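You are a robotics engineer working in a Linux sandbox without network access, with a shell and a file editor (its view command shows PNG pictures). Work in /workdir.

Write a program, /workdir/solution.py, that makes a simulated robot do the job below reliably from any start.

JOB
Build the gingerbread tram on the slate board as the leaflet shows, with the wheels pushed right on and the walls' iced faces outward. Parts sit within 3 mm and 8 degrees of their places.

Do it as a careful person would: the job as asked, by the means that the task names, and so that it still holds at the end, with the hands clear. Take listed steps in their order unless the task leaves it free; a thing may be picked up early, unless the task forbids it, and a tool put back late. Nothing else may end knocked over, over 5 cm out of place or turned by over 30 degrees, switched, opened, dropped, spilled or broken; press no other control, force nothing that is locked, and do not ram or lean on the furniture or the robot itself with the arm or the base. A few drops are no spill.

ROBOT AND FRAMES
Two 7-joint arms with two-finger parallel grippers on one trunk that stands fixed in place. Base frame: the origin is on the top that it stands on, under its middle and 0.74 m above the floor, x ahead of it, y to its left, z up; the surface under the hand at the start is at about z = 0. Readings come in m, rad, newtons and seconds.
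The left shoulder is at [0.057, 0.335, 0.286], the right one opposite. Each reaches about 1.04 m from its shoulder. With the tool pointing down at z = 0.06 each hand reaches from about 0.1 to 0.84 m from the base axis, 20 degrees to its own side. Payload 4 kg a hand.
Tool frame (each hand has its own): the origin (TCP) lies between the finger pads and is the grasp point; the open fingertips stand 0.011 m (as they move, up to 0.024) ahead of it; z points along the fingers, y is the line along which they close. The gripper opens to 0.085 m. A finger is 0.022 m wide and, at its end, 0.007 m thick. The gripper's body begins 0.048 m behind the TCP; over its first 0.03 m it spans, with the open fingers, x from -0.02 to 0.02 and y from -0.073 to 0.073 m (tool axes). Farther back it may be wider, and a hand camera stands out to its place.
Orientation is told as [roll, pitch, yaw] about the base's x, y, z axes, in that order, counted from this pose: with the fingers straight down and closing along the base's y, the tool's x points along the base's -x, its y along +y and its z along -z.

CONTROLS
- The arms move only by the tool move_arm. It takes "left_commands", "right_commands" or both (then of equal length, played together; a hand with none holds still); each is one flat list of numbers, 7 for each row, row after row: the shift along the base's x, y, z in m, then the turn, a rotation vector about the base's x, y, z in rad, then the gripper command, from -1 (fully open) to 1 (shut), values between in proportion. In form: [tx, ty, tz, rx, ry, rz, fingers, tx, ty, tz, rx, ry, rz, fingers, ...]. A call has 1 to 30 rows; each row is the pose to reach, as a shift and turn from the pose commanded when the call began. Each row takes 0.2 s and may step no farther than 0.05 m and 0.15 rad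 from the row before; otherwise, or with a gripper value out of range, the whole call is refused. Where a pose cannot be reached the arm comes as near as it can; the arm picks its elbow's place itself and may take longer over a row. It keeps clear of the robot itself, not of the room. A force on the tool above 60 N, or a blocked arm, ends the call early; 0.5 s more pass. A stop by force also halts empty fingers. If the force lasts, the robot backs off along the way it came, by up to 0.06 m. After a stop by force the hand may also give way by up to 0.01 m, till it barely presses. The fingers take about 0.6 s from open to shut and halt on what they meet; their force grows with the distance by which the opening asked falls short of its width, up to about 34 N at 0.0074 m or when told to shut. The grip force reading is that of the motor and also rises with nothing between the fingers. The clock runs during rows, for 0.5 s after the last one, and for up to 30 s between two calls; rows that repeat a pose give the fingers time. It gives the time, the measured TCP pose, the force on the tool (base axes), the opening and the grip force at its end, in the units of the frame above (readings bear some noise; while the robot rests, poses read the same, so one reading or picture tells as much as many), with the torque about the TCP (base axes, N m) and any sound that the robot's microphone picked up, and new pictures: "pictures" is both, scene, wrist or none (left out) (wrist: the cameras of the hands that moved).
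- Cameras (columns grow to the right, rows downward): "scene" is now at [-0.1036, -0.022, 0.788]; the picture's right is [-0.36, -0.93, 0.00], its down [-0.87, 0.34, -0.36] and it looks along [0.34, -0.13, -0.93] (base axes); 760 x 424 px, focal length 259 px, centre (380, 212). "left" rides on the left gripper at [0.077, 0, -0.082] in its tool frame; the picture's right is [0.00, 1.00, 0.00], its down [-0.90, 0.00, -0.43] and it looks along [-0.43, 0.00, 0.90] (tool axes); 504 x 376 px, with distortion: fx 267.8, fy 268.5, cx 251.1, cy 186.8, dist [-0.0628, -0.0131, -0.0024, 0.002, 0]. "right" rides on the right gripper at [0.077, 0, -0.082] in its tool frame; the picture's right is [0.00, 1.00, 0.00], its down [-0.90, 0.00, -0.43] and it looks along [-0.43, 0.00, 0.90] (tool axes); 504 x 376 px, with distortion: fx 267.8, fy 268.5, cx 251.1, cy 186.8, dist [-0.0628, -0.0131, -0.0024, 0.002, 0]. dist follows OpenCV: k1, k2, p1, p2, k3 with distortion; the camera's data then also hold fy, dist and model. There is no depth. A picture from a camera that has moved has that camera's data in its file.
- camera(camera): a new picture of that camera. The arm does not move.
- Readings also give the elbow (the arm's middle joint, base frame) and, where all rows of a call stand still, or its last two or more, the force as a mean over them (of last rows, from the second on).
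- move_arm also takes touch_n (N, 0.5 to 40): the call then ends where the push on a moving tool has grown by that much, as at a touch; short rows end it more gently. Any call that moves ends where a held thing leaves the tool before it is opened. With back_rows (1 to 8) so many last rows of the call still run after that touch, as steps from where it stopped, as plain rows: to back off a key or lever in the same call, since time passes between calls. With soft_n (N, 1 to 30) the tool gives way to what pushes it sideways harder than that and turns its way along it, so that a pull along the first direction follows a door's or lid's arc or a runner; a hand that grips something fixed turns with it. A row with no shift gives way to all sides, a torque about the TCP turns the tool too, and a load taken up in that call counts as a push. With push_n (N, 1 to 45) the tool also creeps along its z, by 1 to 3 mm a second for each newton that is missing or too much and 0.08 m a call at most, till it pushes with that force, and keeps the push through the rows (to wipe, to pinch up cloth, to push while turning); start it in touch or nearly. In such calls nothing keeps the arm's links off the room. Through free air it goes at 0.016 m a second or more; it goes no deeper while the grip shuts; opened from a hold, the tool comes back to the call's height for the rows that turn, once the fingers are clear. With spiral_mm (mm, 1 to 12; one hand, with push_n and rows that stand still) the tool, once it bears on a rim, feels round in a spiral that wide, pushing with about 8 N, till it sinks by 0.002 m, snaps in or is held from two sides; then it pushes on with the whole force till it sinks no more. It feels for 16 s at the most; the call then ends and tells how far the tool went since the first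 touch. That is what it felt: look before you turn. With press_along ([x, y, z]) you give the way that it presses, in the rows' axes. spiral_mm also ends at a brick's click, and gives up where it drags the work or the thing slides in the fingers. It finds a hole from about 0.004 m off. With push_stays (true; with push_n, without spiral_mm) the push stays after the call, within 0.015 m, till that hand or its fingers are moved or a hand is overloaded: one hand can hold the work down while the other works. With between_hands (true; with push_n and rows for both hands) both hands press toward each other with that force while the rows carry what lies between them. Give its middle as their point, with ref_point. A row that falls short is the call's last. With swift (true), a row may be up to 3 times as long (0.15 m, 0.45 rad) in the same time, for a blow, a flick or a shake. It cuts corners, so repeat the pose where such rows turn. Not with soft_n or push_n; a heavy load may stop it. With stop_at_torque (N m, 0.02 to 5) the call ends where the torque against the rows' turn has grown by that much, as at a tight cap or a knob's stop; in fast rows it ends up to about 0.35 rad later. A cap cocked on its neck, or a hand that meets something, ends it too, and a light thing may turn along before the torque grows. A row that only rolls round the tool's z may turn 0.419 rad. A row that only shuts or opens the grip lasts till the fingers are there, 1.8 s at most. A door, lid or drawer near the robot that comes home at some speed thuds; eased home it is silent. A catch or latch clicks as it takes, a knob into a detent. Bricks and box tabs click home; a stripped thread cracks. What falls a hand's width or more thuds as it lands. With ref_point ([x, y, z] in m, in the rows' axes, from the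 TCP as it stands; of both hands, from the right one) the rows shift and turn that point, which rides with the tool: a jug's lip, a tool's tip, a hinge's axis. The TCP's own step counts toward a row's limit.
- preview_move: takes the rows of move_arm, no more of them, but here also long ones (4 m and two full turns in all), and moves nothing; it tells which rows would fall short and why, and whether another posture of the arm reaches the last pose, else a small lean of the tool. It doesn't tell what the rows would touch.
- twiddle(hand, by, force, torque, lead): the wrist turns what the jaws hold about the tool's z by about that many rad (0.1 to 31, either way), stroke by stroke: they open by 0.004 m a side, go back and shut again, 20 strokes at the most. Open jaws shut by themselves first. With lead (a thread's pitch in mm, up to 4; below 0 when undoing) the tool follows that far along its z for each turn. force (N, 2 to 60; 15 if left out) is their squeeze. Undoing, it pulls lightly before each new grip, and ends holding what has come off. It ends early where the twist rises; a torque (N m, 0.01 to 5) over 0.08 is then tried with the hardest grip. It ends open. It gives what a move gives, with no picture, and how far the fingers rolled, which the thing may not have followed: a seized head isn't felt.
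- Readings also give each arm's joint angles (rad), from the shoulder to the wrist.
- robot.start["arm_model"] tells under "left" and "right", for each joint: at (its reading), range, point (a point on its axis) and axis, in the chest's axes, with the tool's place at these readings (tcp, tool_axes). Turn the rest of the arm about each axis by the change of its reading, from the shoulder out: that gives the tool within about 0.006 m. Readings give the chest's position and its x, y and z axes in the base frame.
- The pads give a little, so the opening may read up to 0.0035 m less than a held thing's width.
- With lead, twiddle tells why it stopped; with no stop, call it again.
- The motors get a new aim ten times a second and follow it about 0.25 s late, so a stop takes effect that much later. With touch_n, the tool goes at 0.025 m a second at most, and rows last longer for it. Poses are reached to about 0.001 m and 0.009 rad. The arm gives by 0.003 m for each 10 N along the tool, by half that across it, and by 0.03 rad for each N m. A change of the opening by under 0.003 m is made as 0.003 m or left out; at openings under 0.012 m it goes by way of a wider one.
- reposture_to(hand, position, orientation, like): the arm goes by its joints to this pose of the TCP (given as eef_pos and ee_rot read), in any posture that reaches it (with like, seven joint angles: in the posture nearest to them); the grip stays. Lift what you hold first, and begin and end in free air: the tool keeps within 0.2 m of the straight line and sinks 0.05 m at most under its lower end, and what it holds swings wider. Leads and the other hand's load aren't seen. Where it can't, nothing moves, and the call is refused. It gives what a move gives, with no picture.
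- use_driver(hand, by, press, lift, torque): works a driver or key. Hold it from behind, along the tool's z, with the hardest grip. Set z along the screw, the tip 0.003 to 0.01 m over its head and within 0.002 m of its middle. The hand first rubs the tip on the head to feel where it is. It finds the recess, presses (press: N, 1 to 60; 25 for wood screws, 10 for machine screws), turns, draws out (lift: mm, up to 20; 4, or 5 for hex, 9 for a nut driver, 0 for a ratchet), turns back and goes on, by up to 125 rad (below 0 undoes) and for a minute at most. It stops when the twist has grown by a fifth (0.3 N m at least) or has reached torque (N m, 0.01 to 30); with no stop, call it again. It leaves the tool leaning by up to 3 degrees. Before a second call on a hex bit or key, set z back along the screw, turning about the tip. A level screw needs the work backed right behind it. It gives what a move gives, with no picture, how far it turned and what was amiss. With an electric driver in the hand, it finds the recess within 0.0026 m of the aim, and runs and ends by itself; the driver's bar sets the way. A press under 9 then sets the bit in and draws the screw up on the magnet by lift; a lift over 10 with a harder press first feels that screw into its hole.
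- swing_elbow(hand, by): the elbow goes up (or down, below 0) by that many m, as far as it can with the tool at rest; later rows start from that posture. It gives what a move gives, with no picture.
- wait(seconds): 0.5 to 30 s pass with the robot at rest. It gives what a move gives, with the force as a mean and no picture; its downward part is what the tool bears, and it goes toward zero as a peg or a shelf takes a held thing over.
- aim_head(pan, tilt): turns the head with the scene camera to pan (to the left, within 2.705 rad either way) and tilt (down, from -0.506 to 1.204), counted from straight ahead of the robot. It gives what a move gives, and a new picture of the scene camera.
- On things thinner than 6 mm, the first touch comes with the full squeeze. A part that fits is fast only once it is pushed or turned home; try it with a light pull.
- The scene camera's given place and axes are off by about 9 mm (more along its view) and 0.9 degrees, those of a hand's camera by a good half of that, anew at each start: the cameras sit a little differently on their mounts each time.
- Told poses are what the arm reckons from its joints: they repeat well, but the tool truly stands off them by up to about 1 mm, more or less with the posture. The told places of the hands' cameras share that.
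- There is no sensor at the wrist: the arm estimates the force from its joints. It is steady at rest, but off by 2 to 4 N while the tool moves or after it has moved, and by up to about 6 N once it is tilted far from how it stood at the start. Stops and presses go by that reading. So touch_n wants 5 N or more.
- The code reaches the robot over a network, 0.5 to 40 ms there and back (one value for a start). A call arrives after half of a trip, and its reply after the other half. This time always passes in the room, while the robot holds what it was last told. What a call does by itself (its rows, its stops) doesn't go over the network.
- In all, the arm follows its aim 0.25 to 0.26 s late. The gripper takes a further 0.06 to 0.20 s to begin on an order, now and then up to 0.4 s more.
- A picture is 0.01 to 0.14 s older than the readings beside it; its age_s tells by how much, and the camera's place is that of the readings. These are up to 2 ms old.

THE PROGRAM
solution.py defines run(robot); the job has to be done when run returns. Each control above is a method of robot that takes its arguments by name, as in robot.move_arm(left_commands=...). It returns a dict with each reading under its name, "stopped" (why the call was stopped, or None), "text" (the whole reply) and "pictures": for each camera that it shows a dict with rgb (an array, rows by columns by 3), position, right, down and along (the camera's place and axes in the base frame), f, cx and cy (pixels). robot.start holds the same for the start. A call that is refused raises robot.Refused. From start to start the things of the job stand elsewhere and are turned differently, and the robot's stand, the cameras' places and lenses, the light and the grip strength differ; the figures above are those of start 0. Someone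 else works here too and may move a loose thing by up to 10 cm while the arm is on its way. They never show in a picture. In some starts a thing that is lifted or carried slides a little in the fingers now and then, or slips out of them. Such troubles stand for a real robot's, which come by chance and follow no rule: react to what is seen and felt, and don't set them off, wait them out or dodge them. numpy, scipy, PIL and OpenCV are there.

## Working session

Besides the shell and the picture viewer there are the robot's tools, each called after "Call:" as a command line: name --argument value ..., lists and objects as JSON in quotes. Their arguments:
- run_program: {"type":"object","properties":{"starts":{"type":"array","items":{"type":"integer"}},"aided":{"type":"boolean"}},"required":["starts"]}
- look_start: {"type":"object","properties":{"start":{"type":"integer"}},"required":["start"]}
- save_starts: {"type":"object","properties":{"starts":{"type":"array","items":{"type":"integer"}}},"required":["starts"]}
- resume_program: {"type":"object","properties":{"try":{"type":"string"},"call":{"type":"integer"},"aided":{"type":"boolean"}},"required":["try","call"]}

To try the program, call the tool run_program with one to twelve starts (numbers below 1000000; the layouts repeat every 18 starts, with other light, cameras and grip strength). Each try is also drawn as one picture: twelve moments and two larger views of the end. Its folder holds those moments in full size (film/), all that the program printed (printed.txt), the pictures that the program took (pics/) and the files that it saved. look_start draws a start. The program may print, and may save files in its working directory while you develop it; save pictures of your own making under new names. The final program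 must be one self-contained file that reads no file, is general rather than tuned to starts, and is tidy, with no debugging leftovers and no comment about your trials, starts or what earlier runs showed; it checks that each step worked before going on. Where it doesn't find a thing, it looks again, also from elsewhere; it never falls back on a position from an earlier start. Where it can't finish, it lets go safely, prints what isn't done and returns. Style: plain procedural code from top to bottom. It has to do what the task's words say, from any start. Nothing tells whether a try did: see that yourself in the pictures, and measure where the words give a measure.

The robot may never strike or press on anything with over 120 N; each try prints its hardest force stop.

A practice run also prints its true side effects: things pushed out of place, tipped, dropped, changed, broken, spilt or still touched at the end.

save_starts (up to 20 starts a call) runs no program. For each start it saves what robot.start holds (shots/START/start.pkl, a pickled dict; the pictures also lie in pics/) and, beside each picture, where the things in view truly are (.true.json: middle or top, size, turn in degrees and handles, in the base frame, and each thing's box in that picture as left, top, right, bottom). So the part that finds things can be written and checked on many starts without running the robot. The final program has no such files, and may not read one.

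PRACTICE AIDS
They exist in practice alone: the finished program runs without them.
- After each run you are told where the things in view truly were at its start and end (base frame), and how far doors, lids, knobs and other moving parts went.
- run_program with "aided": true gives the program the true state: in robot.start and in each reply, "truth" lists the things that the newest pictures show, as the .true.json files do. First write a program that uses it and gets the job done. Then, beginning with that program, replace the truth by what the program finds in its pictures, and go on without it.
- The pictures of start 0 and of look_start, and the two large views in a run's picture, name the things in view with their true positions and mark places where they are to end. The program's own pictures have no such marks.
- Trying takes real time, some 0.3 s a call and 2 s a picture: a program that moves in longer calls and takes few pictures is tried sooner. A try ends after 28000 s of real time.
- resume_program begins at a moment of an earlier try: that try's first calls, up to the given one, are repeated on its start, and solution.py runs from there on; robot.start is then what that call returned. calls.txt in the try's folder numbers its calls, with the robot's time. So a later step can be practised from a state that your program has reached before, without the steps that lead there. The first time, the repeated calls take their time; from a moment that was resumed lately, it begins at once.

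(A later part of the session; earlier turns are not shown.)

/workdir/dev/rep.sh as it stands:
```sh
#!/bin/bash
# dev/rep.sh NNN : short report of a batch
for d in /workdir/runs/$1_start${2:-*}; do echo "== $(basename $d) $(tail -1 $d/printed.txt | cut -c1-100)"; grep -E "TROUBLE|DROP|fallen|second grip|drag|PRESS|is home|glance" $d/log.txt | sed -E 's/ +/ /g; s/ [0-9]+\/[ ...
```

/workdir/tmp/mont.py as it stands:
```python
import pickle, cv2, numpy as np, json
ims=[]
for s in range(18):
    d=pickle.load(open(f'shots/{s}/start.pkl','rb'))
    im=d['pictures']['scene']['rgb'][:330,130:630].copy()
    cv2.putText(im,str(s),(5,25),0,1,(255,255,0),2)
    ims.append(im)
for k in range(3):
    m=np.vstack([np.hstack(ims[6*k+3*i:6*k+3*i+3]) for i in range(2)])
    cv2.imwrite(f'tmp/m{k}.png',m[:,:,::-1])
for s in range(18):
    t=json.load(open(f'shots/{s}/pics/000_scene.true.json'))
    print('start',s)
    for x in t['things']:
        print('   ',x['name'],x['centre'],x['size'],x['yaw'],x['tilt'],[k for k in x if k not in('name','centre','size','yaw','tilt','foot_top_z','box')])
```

```bash
cd /workdir; dev/rep.sh 041 7 60; cat runs/041_start7/printed.txt | head -40; grep -n "sign 1" runs/041_start7/log.txt | head -5
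```

```text
== 041_start7 Not done: sign 1, sign 2, pantograph
[107] DROP wheel 2 move_arm [197.6 78.7 98.4] board [-83.27 47.91 98.26]
[107] TROUBLE wheel 2 the held thing left the tool (harness)
[134] fallen wheel 2 (0.82, 84) [198.23 68.98 29.2 ] up [-0.2 -0.07 0.98]
[134] is home wheel 2 18.545 50.927
[141] glance wheel 2 [ 2.31 2. -0.18 20.58 1.17 0.02] 0.534 55
[194] DROP short wheel 3
[207] PRESS wheel 3 left -0.581 [-1.4, -5.2, -0.7]
[259] DROP floor move_arm [ 57. -153.7 194.8] board [-228.87 -182.72 196.03]
[259] TROUBLE floor the held thing left the tool (harness)
[322] fallen floor (0.87, 654) [ 48.45 -150.71 11.25] up [-0. -0.02 1. ]
[322] is home floor -45.510 298.161
[328] glance floor [-0.03 -0.08 0.56 17.53 2.6 -0.25] 0.877 455
[414] DROP short end wall 2
[440] DROP side wall 1 move_arm [282.8 141. 233.5] board [ -0.99 107.62 233.88]
[440] TROUBLE side wall 1 the held thing left the tool (harness)
[467] fallen side wall 1 (0.88, 794) [266.56 170.53 13.43] up [-0. -0.89 -0.45]
[467] is home side wall 1 -28.862 91.758
[467] drag side wall 1 right 0.428 [-84. 0.03 26.21] [ 48.39 -12.59 0. ] 0.000
[475] dragged [ 56.41 -14.83 0.3 ] [-0.1, 0.0, -0.3] None
[476] TROUBLE side wall 1 the side wall 1 was hemmed in
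[499] fallen side wall 1 (0.94, 892) [302.82 170.02 1.49] up [ 0. -1. -0.03]
[499] is home side wall 1 -53.109 85.890
[505] glance side wall 1 [-0.84 0.47 -0.39 22.78 -0.83 3.73] 0.561 151
[509] TROUBLE side wall 1 stopped in row 3 (left hand): the held thing left the tool; the commanded pose is now the measured one
[538] fallen side wall 1 (0.93, 985) [302.2 168.21 1.08] up [ 0. -1. -0.03]
[538] is home side wall 1 -53.479 84.093
[544] glance side wall 1 [-0.3 0.72 0.27 18.39 1.84 2.21] 0.868 184
[550] second grip ('right', 0, 0, 0, 0, 0) 0.024 1.054
[611] DROP short side wall 2
[673] TROUBLE sign 1 the sign 1 has been moved
[697] DROP sign 1 move_arm [352.2 62.6 198.6] board [ 70. 28.59 198.01]
[697] TROUBLE sign 1 the held thing left the tool (harness)
[726] fallen sign 1 (0.92, 215) [331.83 157.35 9.43] up [0.01 0.04 1. ]
[726] is home sign 1 -122.193 124.936
[732] glance sign 1 [ -0.2 0.21 -0.37 -23.69 6.77 -2.95] 0.733 107
[795] TROUBLE sign 1 the sign 1 does not go in
[919] TROUBLE sign 1 the board is nowhere to be seen
[1056] TROUBLE sign 1 the board is nowhere to be seen
[1183] TROUBLE sign 1 the board is nowhere to be seen
[1308] TROUBLE sign 1 the board is nowhere to be seen
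Trying the wheel 2 again: the held thing left the tool (harness)
Trying the floor again: the held thing left the tool (harness)
Trying the side wall 1 again: the held thing left the tool (harness)
Trying the side wall 1 again: the side wall 1 was hemmed in
Trying the side wall 1 again: stopped in row 3 (left hand): the held thing left the tool; the commanded pose is now the measured one
Trying the sign 1 again: the sign 1 has been moved
Trying the sign 1 again: the held thing left the tool (harness)
Trying the sign 1 again: the sign 1 does not go in
No picture from there: no hand gets there
Trying the sign 1 again: the board is nowhere to be seen
No picture from there: no hand gets there
Trying the sign 1 again: the board is nowhere to be seen
No picture from there: no hand gets there
Trying the sign 1 again: the board is nowhere to be seen
No picture from there: no hand gets there
Trying the sign 1 again: the board is nowhere to be seen
Stopping: the sign 1 could not be set in
Not done: sign 1, sign 2, pantograph
32:[57 189/133] guess sign 1 0.756 [201.  154.5]
33:[57 189/133]   spot sign 1 [ 0.37 -2.45 -4.15 -1.28  0.44 12.09] 1.000 52
34:[57 189/133]   shows sign 1 0.945
289:[668 1536/1166] grip sign 1 ('right', 0, 0, 0, 0, 180) 0.553 True [ 0.    0.   27.42]
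290:[673 1551/1170]   spot sign 1 [  -5.      4.36    3.95   -0.63    1.26 -327.17] 0.988 83
```

```bash
cd /workdir; dev/rep.sh 041 15 60; cat runs/041_start15/printed.txt | head -40
```

```text
== 041_start15 Not done: side wall 1, side wall 2, roof, sign 1, sign 2, pantograph
[102] DROP wheel 2 move_arm [318.1 -73.8 51.8] board [-32.53 49.04 52.03]
[102] TROUBLE wheel 2 the held thing left the tool (harness)
[149] DROP short wheel 3
[161] PRESS wheel 3 right -1.529 [3.7, -0.3, -0.3]
[276] DROP end wall 2 move_arm [455.4 175.6 92. ] board [ 205.46 -110.96 90.8 ]
[276] TROUBLE end wall 2 the held thing left the tool (harness)
[312] DROP short end wall 2
[335] DROP side wall 1 reposture_to [ 434.9 -182.1 269.9] board [-149.85 -61.74 268.8 ]
[335] TROUBLE side wall 1 the held thing left the tool (harness)
[363] fallen side wall 1 (0.89, 2487) [ 435.53 -206.57 13.32] up [-0. 0.93 0.36]
[363] is home side wall 1 -54.535 168.126
[363] TROUBLE side wall 1 there is no way to get at the side wall 1
[389] fallen side wall 1 (0.9, 3072) [ 436.08 -206.58 13.41] up [0.01 0.94 0.35]
[389] is home side wall 1 -54.175 168.248
[396] glance side wall 1 [-2.5 0.63 -1.47 14.32 3.95 -5.35] 0.886 1181
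[402] second grip ('right', 1, 0, 0, 0, 180) 0.676 1.067
[406] TROUBLE side wall 1 the left arm cannot get there
[409] second grip ('right', 1, 0, 0, 0, 180) 0.676 1.064
[413] TROUBLE side wall 1 the left arm cannot get there
[431] TROUBLE side wall 1 stopped in row 4 (left hand): the held thing left the tool; the commanded pose is now the measured one
[461] fallen side wall 1 (0.91, 2428) [ 436.1 -206.65 13.4 ] up [-0. 0.93 0.37]
[461] is home side wall 1 -54.691 168.527
[461] TROUBLE side wall 1 there is no way to get at the side wall 1
[487] fallen side wall 1 (0.85, 2931) [ 436.79 -206.89 13.58] up [0.01 0.94 0.35]
[487] is home side wall 1 -53.993 168.854
[494] glance side wall 1 [-1.35 0.82 -1.96 8.29 3.79 -4.67] 0.838 990
[498] TROUBLE side wall 1 stopped in row 4 (left hand): the held thing left the tool; the commanded pose is now the measured one
Trying the wheel 2 again: the held thing left the tool (harness)
Trying the end wall 2 again: the held thing left the tool (harness)
Trying the side wall 1 again: the held thing left the tool (harness)
Trying the side wall 1 again: there is no way to get at the side wall 1
Trying the side wall 1 again: the left arm cannot get there
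Trying the side wall 1 again: the left arm cannot get there
Trying the side wall 1 again: stopped in row 4 (left hand): the held thing left the tool; the commanded pose is now the measured one
Trying the side wall 1 again: there is no way to get at the side wall 1
Trying the side wall 1 again: stopped in row 4 (left hand): the held thing left the tool; the commanded pose is now the measured one
Stopping: the side wall 1 could not be set in
Not done: side wall 1, side wall 2, roof, sign 1, sign 2, pantograph
```

```bash
cd /workdir; sed -n '/^\[726 /,/^\[8[0-3][0-9] /p' runs/041_start7/log.txt | cut -c1-190 | head -90; ls runs/041_start7 | grep -E "^s(7[3-9]|8[0-2])" | grep jpg
```

```text
[726 1650/1235] stray [332.07 157.97  15.  ] 0.749
[726 1650/1240] fallen sign 1 (0.92, 215) [331.83 157.35   9.43] up [0.01 0.04 1.  ] [(0.88, 999), (0.9, 1021), (0.89, 1003), (0.9, 1014), (0.9, 1014), (0.9, 1016), (0.87, 995), (0.92, 1025)
[726 1650/1240] is home sign 1 -122.193 124.936
[726 1650/1242] grip sign 1 ('right', 0, 1, 0, 0, 180) 0.512 True [ 0.    0.   23.42]
[732 1668/1247] glance sign 1 [ -0.2    0.21  -0.37 -23.69   6.77  -2.95] 0.733 107
[735 1672/1249] width 32.600 15.100 [0.0, -0.9, -2.0]
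[741 1687/1258] held sign 1 [-0.86  0.23 -1.03 -0.02  5.34 -0.6 ] 0.832 114 0.832 1
[741 1687/1259]   spot board [-0.3   0.06 -0.47 -1.08  0.44  0.79] 0.925 578
[743 1689/1263] place [281.73  32.61   0.74] [ 0.04  0.01 -0.07 -0.17 -1.29 -0.44] 0.957 602
[745 1693/1267] held sign 1 [ 0.07  0.29  0.03  0.43  1.62 -1.36] 0.729 97 0.729 1
[745 1693/1268] place [281.45  32.43   0.59] [ 0.05  0.02 -0.07 -0.06 -1.49 -0.73] 0.928 736
[748 1700/1273] pushed [0.22 0.22 8.56] [0.1, -2.0, 1.2]
[749 1700/1275] held sign 1 [ 0.14 -0.11 -0.02  0.18  1.01 -0.67] 0.669 79 0.669 1
[749 1700/1275] place [281.79  32.48   0.63] [ 0.04  0.   -0.05  0.35 -1.12  0.05] 0.918 758
[749 1700/1275] caught sign 1 [8.53 8.53] [0.19 0.19] 0.006
[751 1703/1279] held sign 1 [ 0.13  0.09  0.01 -0.03  0.75 -0.39] 0.655 78 0.655 1
[751 1703/1280] place [281.95  32.6    0.51] [ 0.01  0.01 -0.05 -0.   -0.74 -0.35] 0.832 662
[753 1709/1287] pushed [-0.12  0.26  8.59] [0.6, -1.7, -1.8]
[754 1709/1289] held sign 1 [ 0.01 -0.12 -0.01 -0.   -0.16 -0.65] 0.681 81 0.681 1
[754 1709/1289] place [281.82  32.66   0.69] [-0.01 -0.01 -0.06  0.74 -1.67  0.57] 0.914 750
[754 1709/1289] caught sign 1 [8.23 8.23] [0.32 0.32] 0.006
[756 1712/1295] held sign 1 [ 0.1  -0.04  0.04 -0.    0.39 -0.48] 0.647 77 0.647 1
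[756 1712/1296] place [281.55  32.46   0.6 ] [ 0.02  0.02 -0.05 -0.48 -0.88 -0.72] 0.827 664
[758 1718/1302] pushed [-0.14  0.38  8.04] [1.2, -2.8, -0.8]
[759 1718/1304] held sign 1 [-0.11  0.24 -0.05 -0.27 -0.21 -0.34] 0.672 80 0.672 1
[759 1718/1305] place [281.81  32.54   0.57] [ 0.04 -0.   -0.05  0.54 -1.22  0.14] 0.909 760
[759 1718/1305] caught sign 1 [8.12 8.12] [0.65 0.65] 0.005
[761 1721/1309] held sign 1 [-0.08  0.12 -0.01 -0.21  0.05 -0.44] 0.656 80 0.656 1
[761 1721/1310] place [281.6   32.38   0.48] [ 0.02  0.01 -0.06  0.07 -0.97 -0.37] 0.818 656
[764 1728/1318] pushed [0.06 0.58 8.54] [0.8, -2.2, -0.5]
[765 1728/1319] held sign 1 [-0.21  0.22 -0.03 -0.12 -0.6  -0.51] 0.661 80 0.661 1
[765 1728/1320] place [281.23  32.46   0.46] [ 0.03 -0.   -0.08  0.4  -1.21  0.1 ] 0.839 692
[765 1728/1320] caught sign 1 [8.63 8.63] [1.08 1.08] 0.005
[767 1731/1325] held sign 1 [ 0.14 -0.33  0.06 -0.2   1.   -0.15] 0.581 79 0.581 1
[767 1731/1325] place [281.74  32.29   0.46] [ 0.02  0.01 -0.06 -0.1  -0.87 -0.53] 0.779 636
[770 1739/1334] pushed [0.38 0.06 8.38] [0.9, -1.1, 0.4]
[771 1739/1335] held sign 1 [-0.17  0.07 -0.21 -0.4  -0.41 -0.03] 0.667 80 0.667 1
[771 1739/1336] place [281.54  31.98   0.55] [ 0.06 -0.01 -0.09 -0.92 -2.   -0.83] 0.838 689
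[771 1739/1336] caught sign 1 [8.46 8.46] [0.6 0.6] 0.007
[773 1742/1341] held sign 1 [ 0.29 -0.03  0.25 -0.3   0.81 -0.24] 0.661 80 0.661 1
[773 1742/1342] place [281.6   32.27   0.48] [ 0.03 -0.02 -0.06 -0.53 -1.08 -0.25] 0.810 650
[776 1748/1349] pushed [ 0.69 -0.06  8.42] [1.9, -1.8, -1.2]
[777 1748/1351] held sign 1 [-0.04 -0.12 -0.01 -0.2  -0.03 -0.25] 0.661 78 0.661 1
[777 1748/1351] place [281.93  32.74   0.7 ] [ 0.02 -0.   -0.05  0.87 -1.8   0.76] 0.890 731
[777 1748/1351] caught sign 1 [8.1 8.1] [0.73 0.73] 0.002
[779 1752/1356] held sign 1 [-0.14 -0.27 -0.12 -0.14 -0.45 -0.34] 0.667 80 0.667 1
[779 1752/1356] place [281.62  32.85   0.66] [ 0.03 -0.   -0.06  0.64 -1.14  0.22] 0.814 657
[785 1761/1368] pushed [0.87 0.24 8.87] [1.4, -1.4, -0.9]
[786 1761/1370] held sign 1 [ 0.03  0.34 -0.03 -0.48 -0.07 -0.01] 0.603 82 0.603 1
[786 1761/1371] place [281.63  32.68   0.49] [ 0.17  0.01 -0.16  0.11 -3.12 -0.33] 0.864 710
[786 1761/1371] caught sign 1 [9.18 9.18] [2.76 2.76] 0.005
[788 1765/1376] held sign 1 [ 0.08 -0.1   0.07 -0.35  0.54 -0.14] 0.653 79 0.653 1
[788 1765/1377] place [281.81  32.65   0.58] [ 0.08  0.02 -0.06  0.05 -1.43 -0.62] 0.827 667
[793 1774/1385] pushed [ 1.18 -0.02  8.78] [1.8, -2.3, -1.1]
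[794 1774/1387] held sign 1 [-0.05  0.21 -0.01 -0.31  0.19 -0.32] 0.680 83 0.680 1
[794 1774/1387] place [281.58  32.43   0.6 ] [ 0.03 -0.01 -0.07  0.41 -1.24  0.44] 0.847 702
[794 1774/1387] caught sign 1 [8.79 8.79] [0.84 0.84] 0.006
[795 1777/1390] TROUBLE sign 1 the sign 1 does not go in
[801 1781/1395] held sign 1 [ 0.23 -0.35  0.11 -1.12  0.46  1.06] 0.824 112 0.824 1
s745_sign_1_place.jpg
s749_sign_1_place.jpg
s751_sign_1_place.jpg
s754_sign_1_place.jpg
s756_sign_1_place.jpg
s759_sign_1_place.jpg
s761_sign_1_place.jpg
s765_sign_1_place.jpg
s767_sign_1_place.jpg
s771_sign_1_place.jpg
s773_sign_1_place.jpg
s777_sign_1_place.jpg
s779_sign_1_place.jpg
s786_sign_1_place.jpg
s788_sign_1_place.jpg
s794_sign_1_place.jpg
s796_sign_1_trouble.jpg
s801_sign_1_no_board.jpg
```

```bash
cd /workdir; cat dev/fz.py; cat dev/mont.py; python dev/mont.py tmp/a.png 2 0.75 runs/041_start7/s745_sign_1_place.jpg runs/041_start7/s749_sign_1_place.jpg runs/041_start7/s796_sign_1_trouble.jpg runs/041_start7/s801_sign_1_no_board.jpg; sed -n '744,750p;790,802p' runs/041_start7/calls.txt | cut -c1-400
```

```text
# dev/fz.py out pat:name[:k] ... : zoomed crops around the named part (raw left, overlay right)
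exec(open('/workdir/dev/off.py').read())
ims=[]
for a in sys.argv[1:]:
    pat,name,*r=a.split(':'); name=name.replace('_',' '); vs=load(pat)
    P=POSE[name] if CARRIER.get(name) not in HANDS else None
    for v in ([vs[int(k)] for k in r[0]] if r else vs[:2]):
        Q=P if P is not None else v['tools'][CARRIER[name]][0]@POSE[name]
        if len(r)>1: c=np.array(eval(r[1]))*MM; pts=c+np.array(list(itertools.product(BOTH,BOTH,BOTH)))*0.02
        else: pts=corners([(SOLID[name],Q)])
        px=project(v,pts); px=np.array([503,375])-px; c=px.mean(0); h=int(max(np.ptp(px,axis=0).max()*0.8,30)); sc=max(2,int(round(150/h)))
        x0,y0=int(np.clip(c[0]-h,0,max(0,504-2*h))),int(np.clip(c[1]-h,0,max(0,376-2*h)))
        for B in ([],all_but([name])+[(SOLID[name],Q)]):
            ims.append(cv2.resize(np.ascontiguousarray(zoom(v,B,(x0,y0,x0+2*h,y0+2*h),sc)),(300,300),interpolation=cv2.INTER_AREA))
mont(ims,cols=4)
import sys,cv2,numpy as np
out,cols,sc=sys.argv[1],int(sys.argv[2]),float(sys.argv[3])
rot=False
fs=sys.argv[4:]
if fs[0]=='-r': rot=True; fs=fs[1:]
ims=[]
for f in fs:
    im=cv2.imread(f)
    if rot: im=im[::-1,::-1].copy()
    im=cv2.resize(im,None,fx=sc,fy=sc,interpolation=cv2.INTER_CUBIC if sc>1 else cv2.INTER_AREA)
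    cv2.putText(im,f.split('/')[-1][:-4],(3,14),0,0.45,(0,255,255),1)
    ims.append(im)
H=max(i.shape[0] for i in ims);W=max(i.shape[1] for i in ims)
ims=[cv2.copyMakeBorder(i,0,H-i.shape[0],0,W-i.shape[1],0) for i in ims]
while len(ims)%cols: ims.append(np.zeros_like(ims[0]))
cv2.imwrite(out,np.vstack([np.hstack(ims[i:i+cols]) for i in range(0,len(ims),cols)]))
744 1693.2 s move_arm
745 1693.2 s camera
746 1696.1 s move_arm
747 1697.2 s move_arm
748 1700.2 s move_arm
749 1700.2 s camera
750 1703.1 s move_arm
790 1768.9 s move_arm
791 1770.0 s move_arm
792 1771.2 s move_arm
793 1774.0 s move_arm
794 1774.0 s camera
795 1776.8 s move_arm
796 1776.8 s camera
797 1778.5 s move_arm
798 1779.7 s reposture_to
799 1779.7 s preview_move
800 1780.8 s move_arm
801 1780.9 s camera
802 1786.7 s move_arm
```

View /workdir/tmp/a.png

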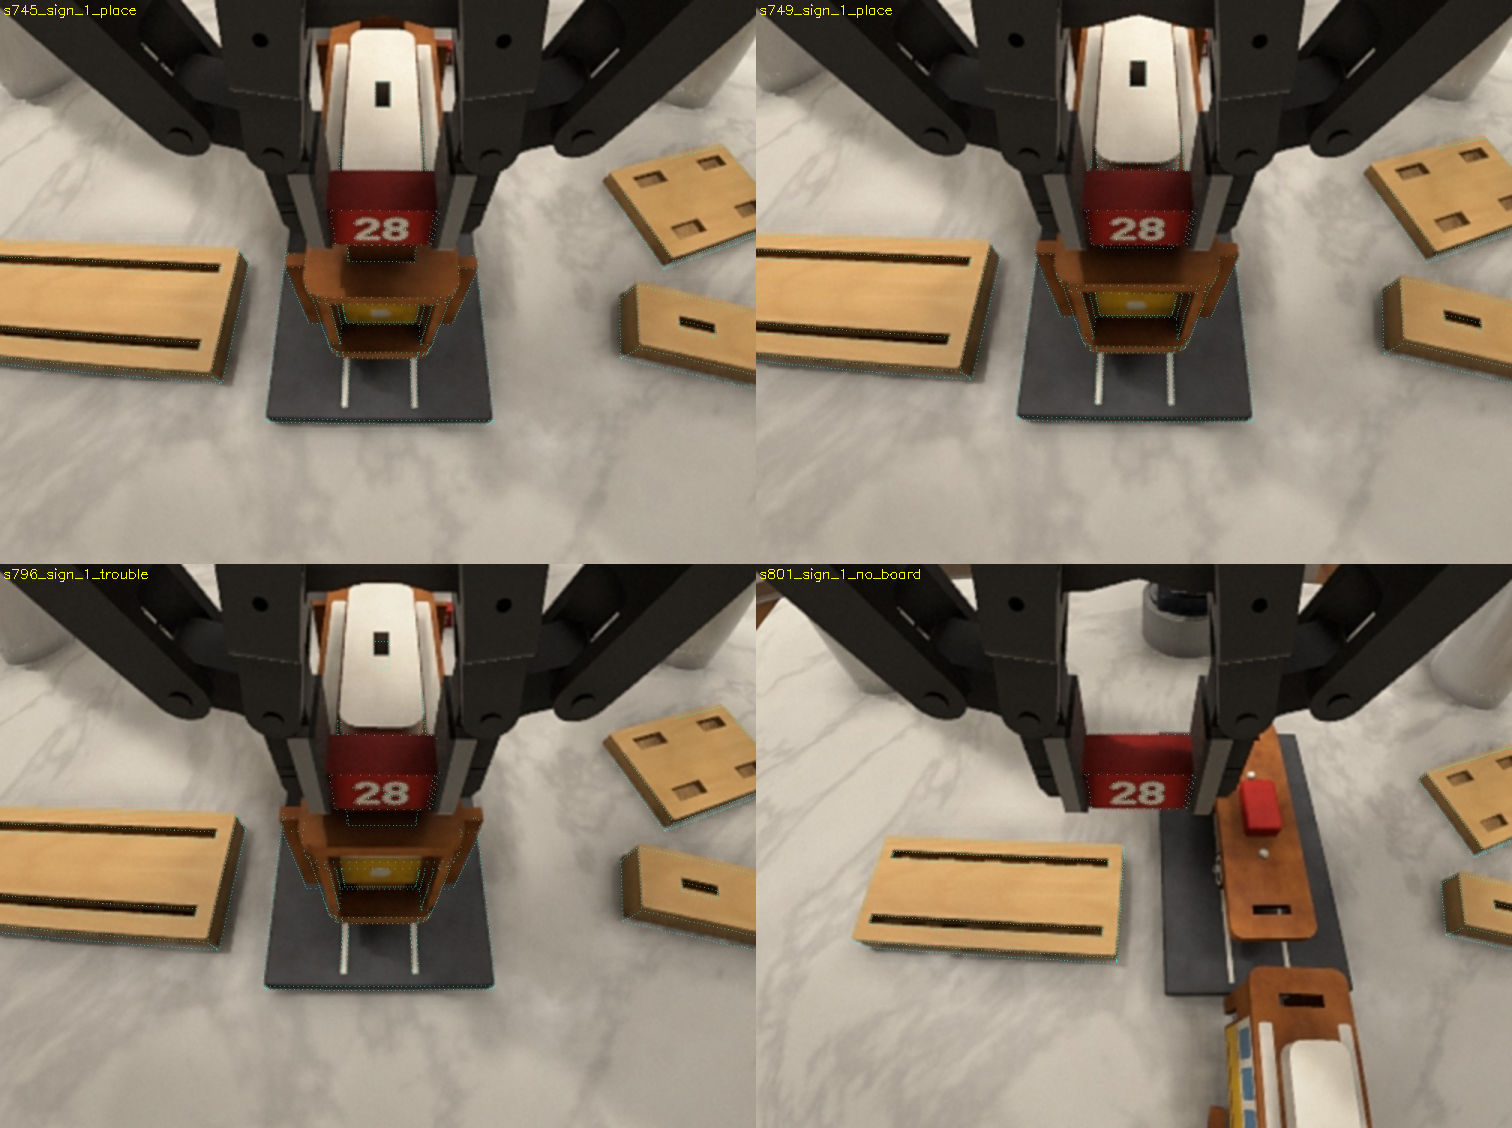

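```bash
cd /workdir; for d in runs/0{29,30,34,35,36,39,41}_start*; do echo "== $d"; grep -B0 -E "caught sign|pushed|width" $d/log.txt | awk '/width/{w=$0} /pushed/{p=$0; if(f){print "      2nd", $0; f=0}} /caught sign/{print w; print "   ", p; print "   ", $0; f=1}' | sed -E 's/\[[0-9]+ [0-9]+\/[0-9]+\] //' | tr -s ' ' | tr '\n' '|' | sed 's/|width/\nwidth/g' | cut -c1-260 | head -5; echo; done
```

```text
== runs/029_start2
width 33.300 14.500 [2.5, 1.6, 0.9]| pushed [ 0.15 -0.2 2.05] [0.8, 0.3, 1.1]| caught sign 1 [2.39 2.39] [0.75 0.75] 0.005| 2nd pushed [ 0.98 -0.37 0.79] [0.0, 0.0, 7.2]
width 33.300 14.400 [1.0, -0.8, 0.2]| pushed [0.03 0.4 2.08] [1.2, -0.2, -0.1]| caught sign 2 [2.2 2.2] [0.35 0.35] 0.005| 2nd pushed [-0.68 -0.13 0.9 ] [0.4, -0.5, 5.1]|

== runs/029_start4
width 33.300 13.300 [-0.2, -0.5, 0.5]| pushed [0.17 0.24 2.06] [-0.4, 1.1, 0.2]| caught sign 1 [2.18 2.18] [0.29 0.29] 0.005| 2nd pushed [ 0.2 -0.16 0.39] [-0.9, 0.6, 6.1]
width 33.300 13.200 [-0.2, -0.2, 0.9]| pushed [0.16 0.11 1.94] [-0.6, 0.1, 1.3]| caught sign 2 [1.97 1.97] [0.25 0.25] 0.004| 2nd pushed [ 0.53 -0.56 0.07] [-1.3, -0.7, 6.6]|

== runs/029_start5
width 33.200 11.600 [2.2, -1.8, -0.1]| pushed [-0.11 0.03 2.14] [1.8, -1.6, 0.0]| caught sign 1 [2.32 2.32] [0.23 0.23] 0.001| 2nd pushed [ 0.63 -0.19 0.32] [1.1, -2.5, 6.8]
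width 33.200 12.100 [-0.4, 0.4, -0.4]| pushed [-0.14 0.08 2.02] [0.8, -1.4, -0.8]| caught sign 2 [2.34 2.34] [0.28 0.28] 0.009| 2nd pushed [-0.14 -0.45 0.24] [0.8, -1.0, 3.1]|

== runs/030_start10

== runs/030_start11
width 33.100 15.000 [-1.2, 0.1, 1.4]| pushed [-0.13 -0.02 2.2 ] [0.7, -1.0, -0.3]| caught sign 1 [2.05 2.05] [0.22 0.22] 0.007| 2nd pushed [ 0.53 0.42 -0.06] [0.0, -0.9, 3.9]
width 33.100 14.600 [1.7, -1.5, -1.0]| pushed [-0.15 0.15 2.15] [0.2, -0.7, 0.3]| caught sign 2 [2.18 2.18] [0.71 0.71] 0.005| 2nd pushed [-0.93 -0.58 0.97] [0.6, 2.5, 8.0]|

== runs/030_start12
width 33.200 14.700 [-2.8, 0.5, 0.4]| pushed [0.42 0.03 1.37] [-0.8, 2.6, -0.4]| caught sign 1 [1.76 1.76] [0.77 0.77] 0.002| 2nd pushed [ 1.07 -0.02 0.96] [-1.6, 2.0, 5.2]
width 33.200 15.300 [0.3, 0.3, -1.7]| pushed [0. 0.44 2.34] [-0.1, 0.5, -0.1]| caught sign 2 [2.76 2.76] [0.27 0.27] 0.005| 2nd pushed [-0.84 0.11 0.66] [0.9, -1.3, 6.1]|

== runs/030_start13

== runs/030_start14
width 33.300 15.100 [1.2, 0.1, 0.4]| pushed [-0.12 0.16 1.49] [1.0, 1.3, 1.4]| caught sign 1 [1.48 1.48] [0.38 0.38] 0.003| 2nd pushed [ 0.92 -0.43 0.57] [1.0, 1.3, 5.4]
width 33.600 15.700 [-0.7, 0.2, -1.8]| pushed [-0.44 -0.07 9.46] [0.5, 0.2, 2.0]| caught sign 2 [16.27 16.27] [4.12 4.12] 0.037| 2nd pushed [-0.51 -0.99 10.63] [-0.5, 1.8, 2.7]
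width 33.600 15.700 [-0.7, 0.2, -1.8]| pushed [-0.51 -0.99 10.63] [-0.5, 1.8, 2.7]| caught sign 2 [13.39 13.39] [1.98 1.98] 0.027| 2nd pushed [-0.72 -0.39 10.36] [0.4, -0.9, 1.5]
width 33.600 15.700 [-0.7, 0.2, -1.8]| pushed [-0.72 -0.39 10.36] [0.4, -0.9, 1.5]| caught sign 2 [10.37 10.37] [2.15 2.15] 0.004| 2nd pushed [-0.76 -0.68 10.21] [0.2, 1.0, 1.5]
width 33.600 15.700 [-0.7, 0.2, -1.8]| pushed [-0.76 -0.68 10.21] [0.2, 1.0, 1.5]| caught sign 2 [10.66 10.66] [0.92 0.92] 0.006| 2nd pushed [-0.84 -0.73 10.77] [-0.4, 0.1, 1.9]

== runs/030_start16
width 33.300 13.400 [0.4, 1.4, 0.2]| pushed [ 0.31 -0.08 1.87] [0.4, 0.4, -0.5]| caught sign 1 [2.05 2.05] [0.33 0.33] 0.004| 2nd pushed [ 1.05 -0.68 0.65] [0.4, 0.4, 4.6]
width 33.300 13.500 [-1.6, -0.7, 1.4]| pushed [0.41 0.42 2.12] [0.0, 0.0, 0.0]| caught sign 2 [1.96 1.96] [0.29 0.29] 0.005| 2nd pushed [ 0.44 0.05 -0.03] [-1.2, -0.5, 4.5]|

== runs/030_start6
width 33.600 11.000 [0.2, 0.2, 0.1]| pushed [ 0.03 -0.02 2.05] [-0.6, 0.0, 1.8]| caught sign 1 [1.64 1.64] [0.27 0.27] 0.004| 2nd pushed [ 0.75 0.31 -0.18] [-0.7, 0.2, 4.5]
width 33.600 11.300 [0.7, 0.5, 0.9]| pushed [0.08 0.11 2.13] [0.2, -0.7, 0.4]| caught sign 2 [2.38 2.38] [0.35 0.35] 0.004| 2nd pushed [-1.26 -0.38 0.78] [-0.4, -0.4, 5.8]|

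== runs/030_start8
width 33.100 16.500 [-0.1, 2.2, 1.6]| pushed [-0.24 -0.07 2.32] [-1.7, 2.1, 2.9]| caught sign 1 [2.32 2.32] [0.16 0.16] 0.005| 2nd pushed [ 0.32 -0.39 0.42] [-2.2, 1.5, 7.4]
width 33.100 16.600 [0.2, 1.5, 0.3]| pushed [-0.27 0.15 1.92] [0.5, 1.4, -0.5]| caught sign 2 [2.2 2.2] [0.32 0.32] 0.006| 2nd pushed [0.05 0.12 0.3 ] [0.0, 0.1, 6.3]|

== runs/030_start9
width 33.100 15.000 [-1.3, 0.2, 3.4]| pushed [-0.29 -0.13 1.75] [1.2, 0.5, -1.0]| caught sign 1 [2.09 2.09] [0.36 0.36] 0.003| 2nd pushed [ 0.96 -0.27 0.7 ] [-1.0, -0.7, 5.4]
width 33.100 14.700 [1.4, -0.2, 1.0]| pushed [ 0.64 -0.23 1.58] [1.4, -0.3, 0.9]| caught sign 2 [1.25 1.25] [0.4 0.4] 0.002| 2nd pushed [-0.53 -0.52 1.05] [0.0, 0.5, 6.1]|

== runs/034_start10

== runs/034_start13

== runs/034_start17

== runs/035_start1

== runs/035_start10

== runs/035_start13
width 33.500 20.300 [-1.7, -0.5, -0.5]| pushed [-0.11 0.09 1.68] [-2.2, 1.7, 1.5]| caught sign 1 [1.77 1.77] [0.29 0.29] 0.003| 2nd pushed [ 0.87 0.14 -0.33] [-2.7, 1.3, 6.2]
width 33.300 19.300 [-0.2, 0.3, 0.5]| pushed [-0.27 -0.39 2.06] [-0.8, 2.8, 0.0]| caught sign 2 [2.1 2.1] [0.17 0.17] 0.004| 2nd pushed [-0.37 0.07 0.01] [-1.1, 1.1, 6.1]|

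== runs/035_start17
width 33.700 11.300 [0.1, -0.1, -0.1]| pushed [0.01 0.28 1.64] [-0.7, 0.0, -1.2]| caught sign 1 [1.71 1.71] [0.35 0.35] 0.006| 2nd pushed [-0.42 0.3 0.81] [-1.8, 0.2, 6.7]
width 33.200 11.400 [-0.4, 1.3, 1.4]| pushed [-0.3 -0.38 2.1 ] [0.6, -0.3, 2.0]| caught sign 2 [2.21 2.21] [0.28 0.28] 0.003| 2nd pushed [-0.25 -0.28 0.91] [0.2, -0.3, 6.2]|

== runs/036_start1

== runs/036_start10
width 33.100 14.500 [-0.4, 0.0, 0.2]| pushed [ 0.16 -0.16 1.99] [1.9, 0.4, 1.6]| caught sign 1 [2.03 2.03] [0.3 0.3] 0.005| 2nd pushed [-0.32 0.14 0.41] [0.9, 1.3, 6.6]
width 14.800 16.800 [0.6, 0.6, 0.4]| pushed [-1.16 -0.42 7.7 ] [-0.1, 1.3, 7.0]| caught sign 2 [3.58 3.58] [4.48 4.48] 0.195| 2nd pushed [-1.44 0.18 8.19] [-0.6, 1.2, 7.5]
width 14.800 16.800 [0.6, 0.6, 0.4]| pushed [-1.44 0.18 8.19] [-0.6, 1.2, 7.5]| caught sign 2 [13.03 13.03] [3.16 3.16] 0.063| 2nd pushed [-0.41 -0.18 11.4 ] [0.8, 0.0, 2.2]
width 14.800 16.800 [0.6, 0.6, 0.4]| pushed [-0.41 -0.18 11.4 ] [0.8, 0.0, 2.2]| caught sign 2 [5.44 5.44] [5.13 5.13] 0.216| 2nd pushed [-0.03 -0.43 1.42] [-0.2, -0.3, 2.6]
width 14.800 16.800 [0.6, 0.6, 0.4]| pushed [-0.03 -0.43 1.42] [-0.2, -0.3, 2.6]| caught sign 2 [1.58 1.58] [0.79 0.79] 0.007| 2nd pushed [-0.7 0.56 -1.93] [-0.1, 0.1, 4.9]|

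== runs/036_start13
width 14.700 21.000 [-0.9, -0.5, 1.3]| pushed [ 0.58 -0.42 5.8 ] [-0.1, 1.7, 9.1]| caught sign 1 [10.81 10.81] [3.73 3.73] 0.071| 2nd pushed [0.3 0.36 9.87] [-2.0, 0.2, 3.1]
width 14.700 21.000 [-0.9, -0.5, 1.3]| pushed [0.3 0.36 9.87] [-2.0, 0.2, 3.1]| caught sign 1 [9.93 9.93] [0.22 0.22] 0.006| 2nd pushed [ 0.91 0.06 10.34] [-0.5, 1.8, 3.3]
width 14.700 21.000 [-0.9, -0.5, 1.3]| pushed [ 0.91 0.06 10.34] [-0.5, 1.8, 3.3]| caught sign 1 [10.21 10.21] [1.53 1.53] 0.004| 2nd pushed [0.01 0.5 1.77] [-3.4, 0.7, 1.4]
width 14.700 21.000 [-0.9, -0.5, 1.3]| pushed [0.01 0.5 1.77] [-3.4, 0.7, 1.4]| caught sign 1 [1.92 1.92] [1.84 1.84] 0.005| 2nd pushed [0.71 1.5 0.81] [-3.6, 0.7, 6.9]|

== runs/039_start1

== runs/039_start13
width 14.500 20.600 [-0.8, 3.0, 0.5]| pushed [0.02 0.03 1.63] [0.0, 1.1, 0.0]| caught sign 1 [1.33 1.33] [0.07 0.07] 0.006| 2nd pushed [-0.53 -0.08 0.03] [-0.7, 1.2, 5.3]
width 33.300 18.800 [-1.0, 0.7, -0.5]| pushed [-0.22 0.02 1.86] [-1.5, 2.2, 2.1]| caught sign 2 [1.89 1.89] [0.65 0.65] 0.003| 2nd pushed [-1.05 -0.39 1.69] [-1.8, 2.4, 9.1]|

== runs/039_start3
width 33.600 14.600 [0.1, 0.8, 1.7]| pushed [ 0.02 -0.31 1.73] [0.9, -0.5, 0.9]| caught sign 1 [2.09 2.09] [0.57 0.57] 0.012| 2nd pushed [0.32 0.29 2.28] [0.8, -0.4, 0.9]
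width 14.700 15.000 [-1.6, -1.4, 1.3]| pushed [-0.02 -0.15 1.98] [0.5, -0.6, -0.2]| caught sign 2 [2.17 2.17] [0.54 0.54] 0.005| 2nd pushed [ 0.27 -0.1 -0.93] [0.4, -1.0, 5.5]|

== runs/041_start1
width 33.200 15.900 [-0.5, 1.4, 1.4]| pushed [0.05 0.31 2.08] [-0.5, 0.6, 0.3]| caught sign 1 [1.99 1.99] [0.48 0.48] 0.006| 2nd pushed [-0.67 -0.59 0.4 ] [-0.4, 2.1, 7.9]
width 14.800 22.500 [0.8, 0.4, 3.0]| pushed [0.17 0.11 1.8 ] [-0.9, 0.9, 1.0]| caught sign 2 [1.98 1.98] [0.19 0.19] 0.005| 2nd pushed [ 0.13 -0.12 2.18] [-0.9, 0.7, 0.9]|

== runs/041_start15

== runs/041_start7
width 32.600 15.100 [0.0, -0.9, -2.0]| pushed [0.22 0.22 8.56] [0.1, -2.0, 1.2]| caught sign 1 [8.53 8.53] [0.19 0.19] 0.006| 2nd pushed [-0.12 0.26 8.59] [0.6, -1.7, -1.8]
width 32.600 15.100 [0.0, -0.9, -2.0]| pushed [-0.12 0.26 8.59] [0.6, -1.7, -1.8]| caught sign 1 [8.23 8.23] [0.32 0.32] 0.006| 2nd pushed [-0.14 0.38 8.04] [1.2, -2.8, -0.8]
width 32.600 15.100 [0.0, -0.9, -2.0]| pushed [-0.14 0.38 8.04] [1.2, -2.8, -0.8]| caught sign 1 [8.12 8.12] [0.65 0.65] 0.005| 2nd pushed [0.06 0.58 8.54] [0.8, -2.2, -0.5]
width 32.600 15.100 [0.0, -0.9, -2.0]| pushed [0.06 0.58 8.54] [0.8, -2.2, -0.5]| caught sign 1 [8.63 8.63] [1.08 1.08] 0.005| 2nd pushed [0.38 0.06 8.38] [0.9, -1.1, 0.4]
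width 32.600 15.100 [0.0, -0.9, -2.0]| pushed [0.38 0.06 8.38] [0.9, -1.1, 0.4]| caught sign 1 [8.46 8.46] [0.6 0.6] 0.007| 2nd pushed [ 0.69 -0.06 8.42] [1.9, -1.8, -1.2]

== runs/041_start9
width 33.100 14.900 [0.2, 0.1, 0.5]| pushed [0.64 0.09 1.99] [-0.1, -1.3, 0.1]| caught sign 1 [2.36 2.36] [0.63 0.63] 0.005| 2nd pushed [ 0.59 -0.04 2.56] [-0.3, -1.3, 0.0]
width 33.100 15.100 [-0.2, 0.8, 0.5]| pushed [ 0.57 -0.29 1.97] [-0.3, -1.5, -0.4]| caught sign 2 [2.44 2.44] [0.07 0.07] 0.009| 2nd pushed [ 0.25 -0.24 0.03] [0.0, -1.2, 7.0]|
```

```bash
cd /workdir; grep -h "grip sign" runs/0{29,30,34,35,36,39,41}_start*/log.txt | sed -E 's/\[[0-9]+ [0-9]+\/[0-9]+\] //' | awk '{print}' | cut -c1-100 | awk -F'True|False' '{print $2}' | sort | uniq -c; grep "grip sign" runs/0{34,35,36,39,41}_start*/log.txt | grep -v "27.42" | cut -c1-150; ls runs/041_start7 | grep -v -E "^s[0-9]" ; ls runs/041_start7/pics | wc -l; cat runs/041_start7/pics/$(ls runs/041_start7/pics | grep json | sed -n 150p)
```

```text
      1  [ -0.   -16.42   9.  ]
     11  [ 0.    0.   23.42]
      2  [ 0.    0.   24.42]
      2  [ 0.    0.   24.92]
      2  [ 0.    0.   25.42]
      1  [ 0.    0.   25.92]
      1  [ 0.    0.   27.42]
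      4  [ 0.    0.   31.26]
      1  [ 0.    4.77 26.79]
      1  [ 0.    4.9  27.28]
      1  [ 0.    5.03 27.76]
      1  [ 0.    5.41 29.21]
      1  [ 0.   16.92 17.3 ]
      1  [ 0.   17.13  9.  ]
      1  [-0.   -4.9  27.28]
runs/035_start13/log.txt:[614 1176/930] grip sign 1 ('left', 0, 1, 0, 0, 180) 0.299 True [ 0.    0.   25.92]
runs/035_start13/log.txt:[659 1259/998] grip sign 1 ('left', 2, 0, 180, 0, 180) 3.430 False [ 0.   17.13  9.  ]
runs/035_start13/log.txt:[702 1350/1069] grip sign 2 ('left', 0, 1, 15, 0, 180) 2.662 True [ 0.    5.03 27.76]
runs/035_start17/log.txt:[575 1207/884] grip sign 1 ('left', 0, 1, 0, 0, 180) 0.546 True [ 0.    0.   23.42]
runs/035_start17/log.txt:[610 1276/941] grip sign 2 ('right', 0, 0, 0, 0, 180) 0.177 True [ 0.    0.   24.42]
runs/036_start10/log.txt:[616 1269/901] grip sign 1 ('left', 0, 1, 15, 0, 180) 1.519 True [ 0.    4.9  27.28]
runs/036_start10/log.txt:[649 1320/954] grip sign 2 ('left', 0, 0, 345, 0, 180) 1.736 True [-0.   -4.9  27.28]
runs/036_start10/log.txt:[693 1406/1016] grip sign 2 ('left', 1, 0, 0, 0, 0) 1.896 True [ 0.    0.   31.26]
runs/036_start10/log.txt:[752 1524/1122] grip sign 2 ('left', 0, 0, 0, 0, 180) 0.586 True [ 0.    0.   23.42]
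runs/036_start10/log.txt:[759 1536/1129] grip sign 2 ('right', 0, 1, 0, 0, 180) 0.688 True [ 0.    0.   23.42]
runs/036_start13/log.txt:[579 1186/868] grip sign 1 ('left', 0, 0, 0, 0, 180) 0.370 True [ 0.    0.   24.92]
runs/036_start13/log.txt:[624 1259/921] grip sign 1 ('left', 0, 0, 270, 0, 0) 2.744 False [ -0.   -16.42   9.  ]
runs/036_start13/log.txt:[689 1397/1050] grip sign 1 ('right', 0, 1, 0, 0, 180) 0.297 True [ 0.    0.   23.42]
runs/039_start13/log.txt:[609 1271/1031] grip sign 1 ('right', 0, 0, 15, 0, 180) 2.424 True [ 0.    4.77 26.79]
runs/039_start13/log.txt:[653 1363/1103] grip sign 1 ('left', 1, 0, 0, 0, 180) 1.881 True [ 0.    0.   31.26]
runs/039_start13/log.txt:[687 1440/1169] grip sign 2 ('left', 0, 0, 0, 0, 180) 0.182 True [ 0.    0.   23.42]
runs/039_start3/log.txt:[490 1075/862] grip sign 1 ('right', 0, 0, 0, 0, 180) 0.318 True [ 0.    0.   24.42]
runs/039_start3/log.txt:[522 1130/922] grip sign 2 ('left', 0, 1, 15, 0, 180) 1.768 True [ 0.    5.41 29.21]
runs/039_start3/log.txt:[566 1234/997] grip sign 2 ('left', 1, 1, 0, 0, 0) 1.752 True [ 0.    0.   31.26]
runs/039_start3/log.txt:[604 1319/1060] grip sign 2 ('left', 0, 0, 90, -8.3, 180) 3.703 False [ 0.   16.92 17.3 ]
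runs/041_start1/log.txt:[797 1793/1358] grip sign 1 ('left', 0, 0, 0, 0, 180) 0.252 True [ 0.    0.   23.42]
runs/041_start1/log.txt:[834 1850/1404] grip sign 1 ('left', 0, 1, 0, 0, 180) 0.290 True [ 0.    0.   23.42]
runs/041_start1/log.txt:[863 1902/1441] grip sign 2 ('left', 0, 0, 0, 0, 180) 0.321 True [ 0.    0.   25.42]
runs/041_start1/log.txt:[911 1989/1513] grip sign 2 ('right', 1, 1, 0, 0, 0) 1.810 True [ 0.    0.   31.26]
runs/041_start7/log.txt:[676 1554/1171] grip sign 1 ('right', 0, 0, 0, 0, 180) 0.702 True [ 0.    0.   23.42]
runs/041_start7/log.txt:[726 1650/1242] grip sign 1 ('right', 0, 1, 0, 0, 180) 0.512 True [ 0.    0.   23.42]
runs/041_start9/log.txt:[430 955/692] grip sign 1 ('left', 0, 1, 0, 0, 180) 0.376 True [ 0.    0.   25.42]
runs/041_start9/log.txt:[472 1020/749] grip sign 1 ('left', 0, 0, 0, 0, 180) 0.299 True [ 0.    0.   23.42]
runs/041_start9/log.txt:[503 1082/792] grip sign 2 ('left', 0, 0, 0, 0, 180) 0.406 True [ 0.    0.   24.92]
runs/041_start9/log.txt:[551 1166/855] grip sign 2 ('right', 0, 0, 0, 0, 180) 0.279 True [ 0.    0.   23.42]
calls.txt
film
film.png
log.txt
pics
printed.txt
solution.py
648
{"position": [0.2287, 0.0517, 0.3793], "right": [-0.0182, 0.9998, -0.0024], "down": [0.902, 0.0174, 0.4315], "along": [0.4315, 0.0057, -0.9021], "f": 267.8, "cx": 251.1, "cy": 186.8, "fy": 268.5, "dist": [-0.0628, -0.0131, -0.0024, 0.002, 0], "model": "radial", "age_s": 0.03}
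```

```bash
cd /workdir; cat dev/off.py; cat dev/x8.py; python dev/fz.py '041_start7/s745_sign_1_place:sign_1:0' '041_start7/s749_sign_1_place:sign_1:0' '041_start7/s751_sign_1_place:sign_1:0' '041_start7/s754_sign_1_place:sign_1:0'
```

```text
import glob,sys
exec(open('/workdir/solution.py').read())
def NOTE(*a): print(*[('%.3f' % x if isinstance(x, float) else x) for x in a])
def SHOW(*a): pass
def load(pat):
    d=pickle.load(open(sorted(glob.glob('/workdir/runs/'+pat+'*.pkl'))[0],'rb'))
    for D,k in((POSE,'POSE'),(CARRIER,'CARRIER'),(MOUNT,'MOUNT'),(NOW,'NOW'),(OPENING,'OPENING')): D.clear(); D.update(d.get(k,{}))
    for v in d['views']:
        v['rgb']=white_balanced(v['raw']); v['hidden']=[]
        if 'tool' in v:
            fix=v['camera']@inv(v['told']@MOUNT[v['hand']])
            T=v['tools']
            v['hidden']=[(SOLID[n],fix@T[h][0]@POSE[n]) for h in HANDS for n in load_of(h)]+[(gripper(T[h][1]),fix@T[h][0]) for h in HANDS]+[(WRIST,fix@T[other(v['hand'])][0])]
    return d['views']
def zoom(v,bodies,box,sc=5):
    """turned picture, box in turned 1x px"""
    im=overlay(v,bodies,sc); x0,y0,x1,y1=[t*sc for t in box]; return im[y0:y1,x0:x1]
def mont(ims,out='/workdir/tmp/a.png',cols=1):
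    H=max(i.shape[0] for i in ims);W=max(i.shape[1] for i in ims)
    ims=[cv2.copyMakeBorder(np.ascontiguousarray(i),0,H-i.shape[0],0,W-i.shape[1],0) for i in ims]
    while len(ims)%cols: ims.append(np.zeros_like(ims[0]))
    cv2.imwrite(out,np.vstack([np.hstack(ims[i:i+cols]) for i in range(0,len(ims),cols)]))

def run(robot):
    restore(robot, '039_start1/s426_side_wall_1_fallen.pkl')
    name = 'side wall 1'
    near = POSE[name][:3, 3]
    for force, way in ((5, (0, -0.02, 0)), (10, (0, -0.02, 0)), (5, (0.02, 0, 0))):
        lose(name); find_fallen(name, near)
        mid = place(POSE[name], [0, 0, 0.03]); near = mid
        pose = frame(*(mid + UP * 3 * MM), 0) @ behind(DOWN, fingertip_lead(0))
        hand = 'right'
        OPENING[hand] = 0
        travel(hand, behind(pose, 0.1), pose)
        set_fingers(hand, 0)
        go(hand, behind(pose, 0.008))
        move(hand, behind(pose, -4 * MM), step=0.001, touch_n=6)
        NOTE('touched', (tool(hand) - pose)[:3, 3] / MM, NOW[hand + '_ft_force'], NOW['stopped'])
        move(hand, AIM[hand], AIM[hand], AIM[hand], shifted(AIM[hand], np.array(way)), step=0.004, push_n=force)
        NOTE('dragged', (tool(hand) - pose)[:3, 3] / MM, NOW[hand + '_ft_force'], NOW['stopped'], NOW['text'][:200])
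        move(hand, behind(AIM[hand], 0.05), step=0.01)
    lose(name); find_fallen(name, near)
```

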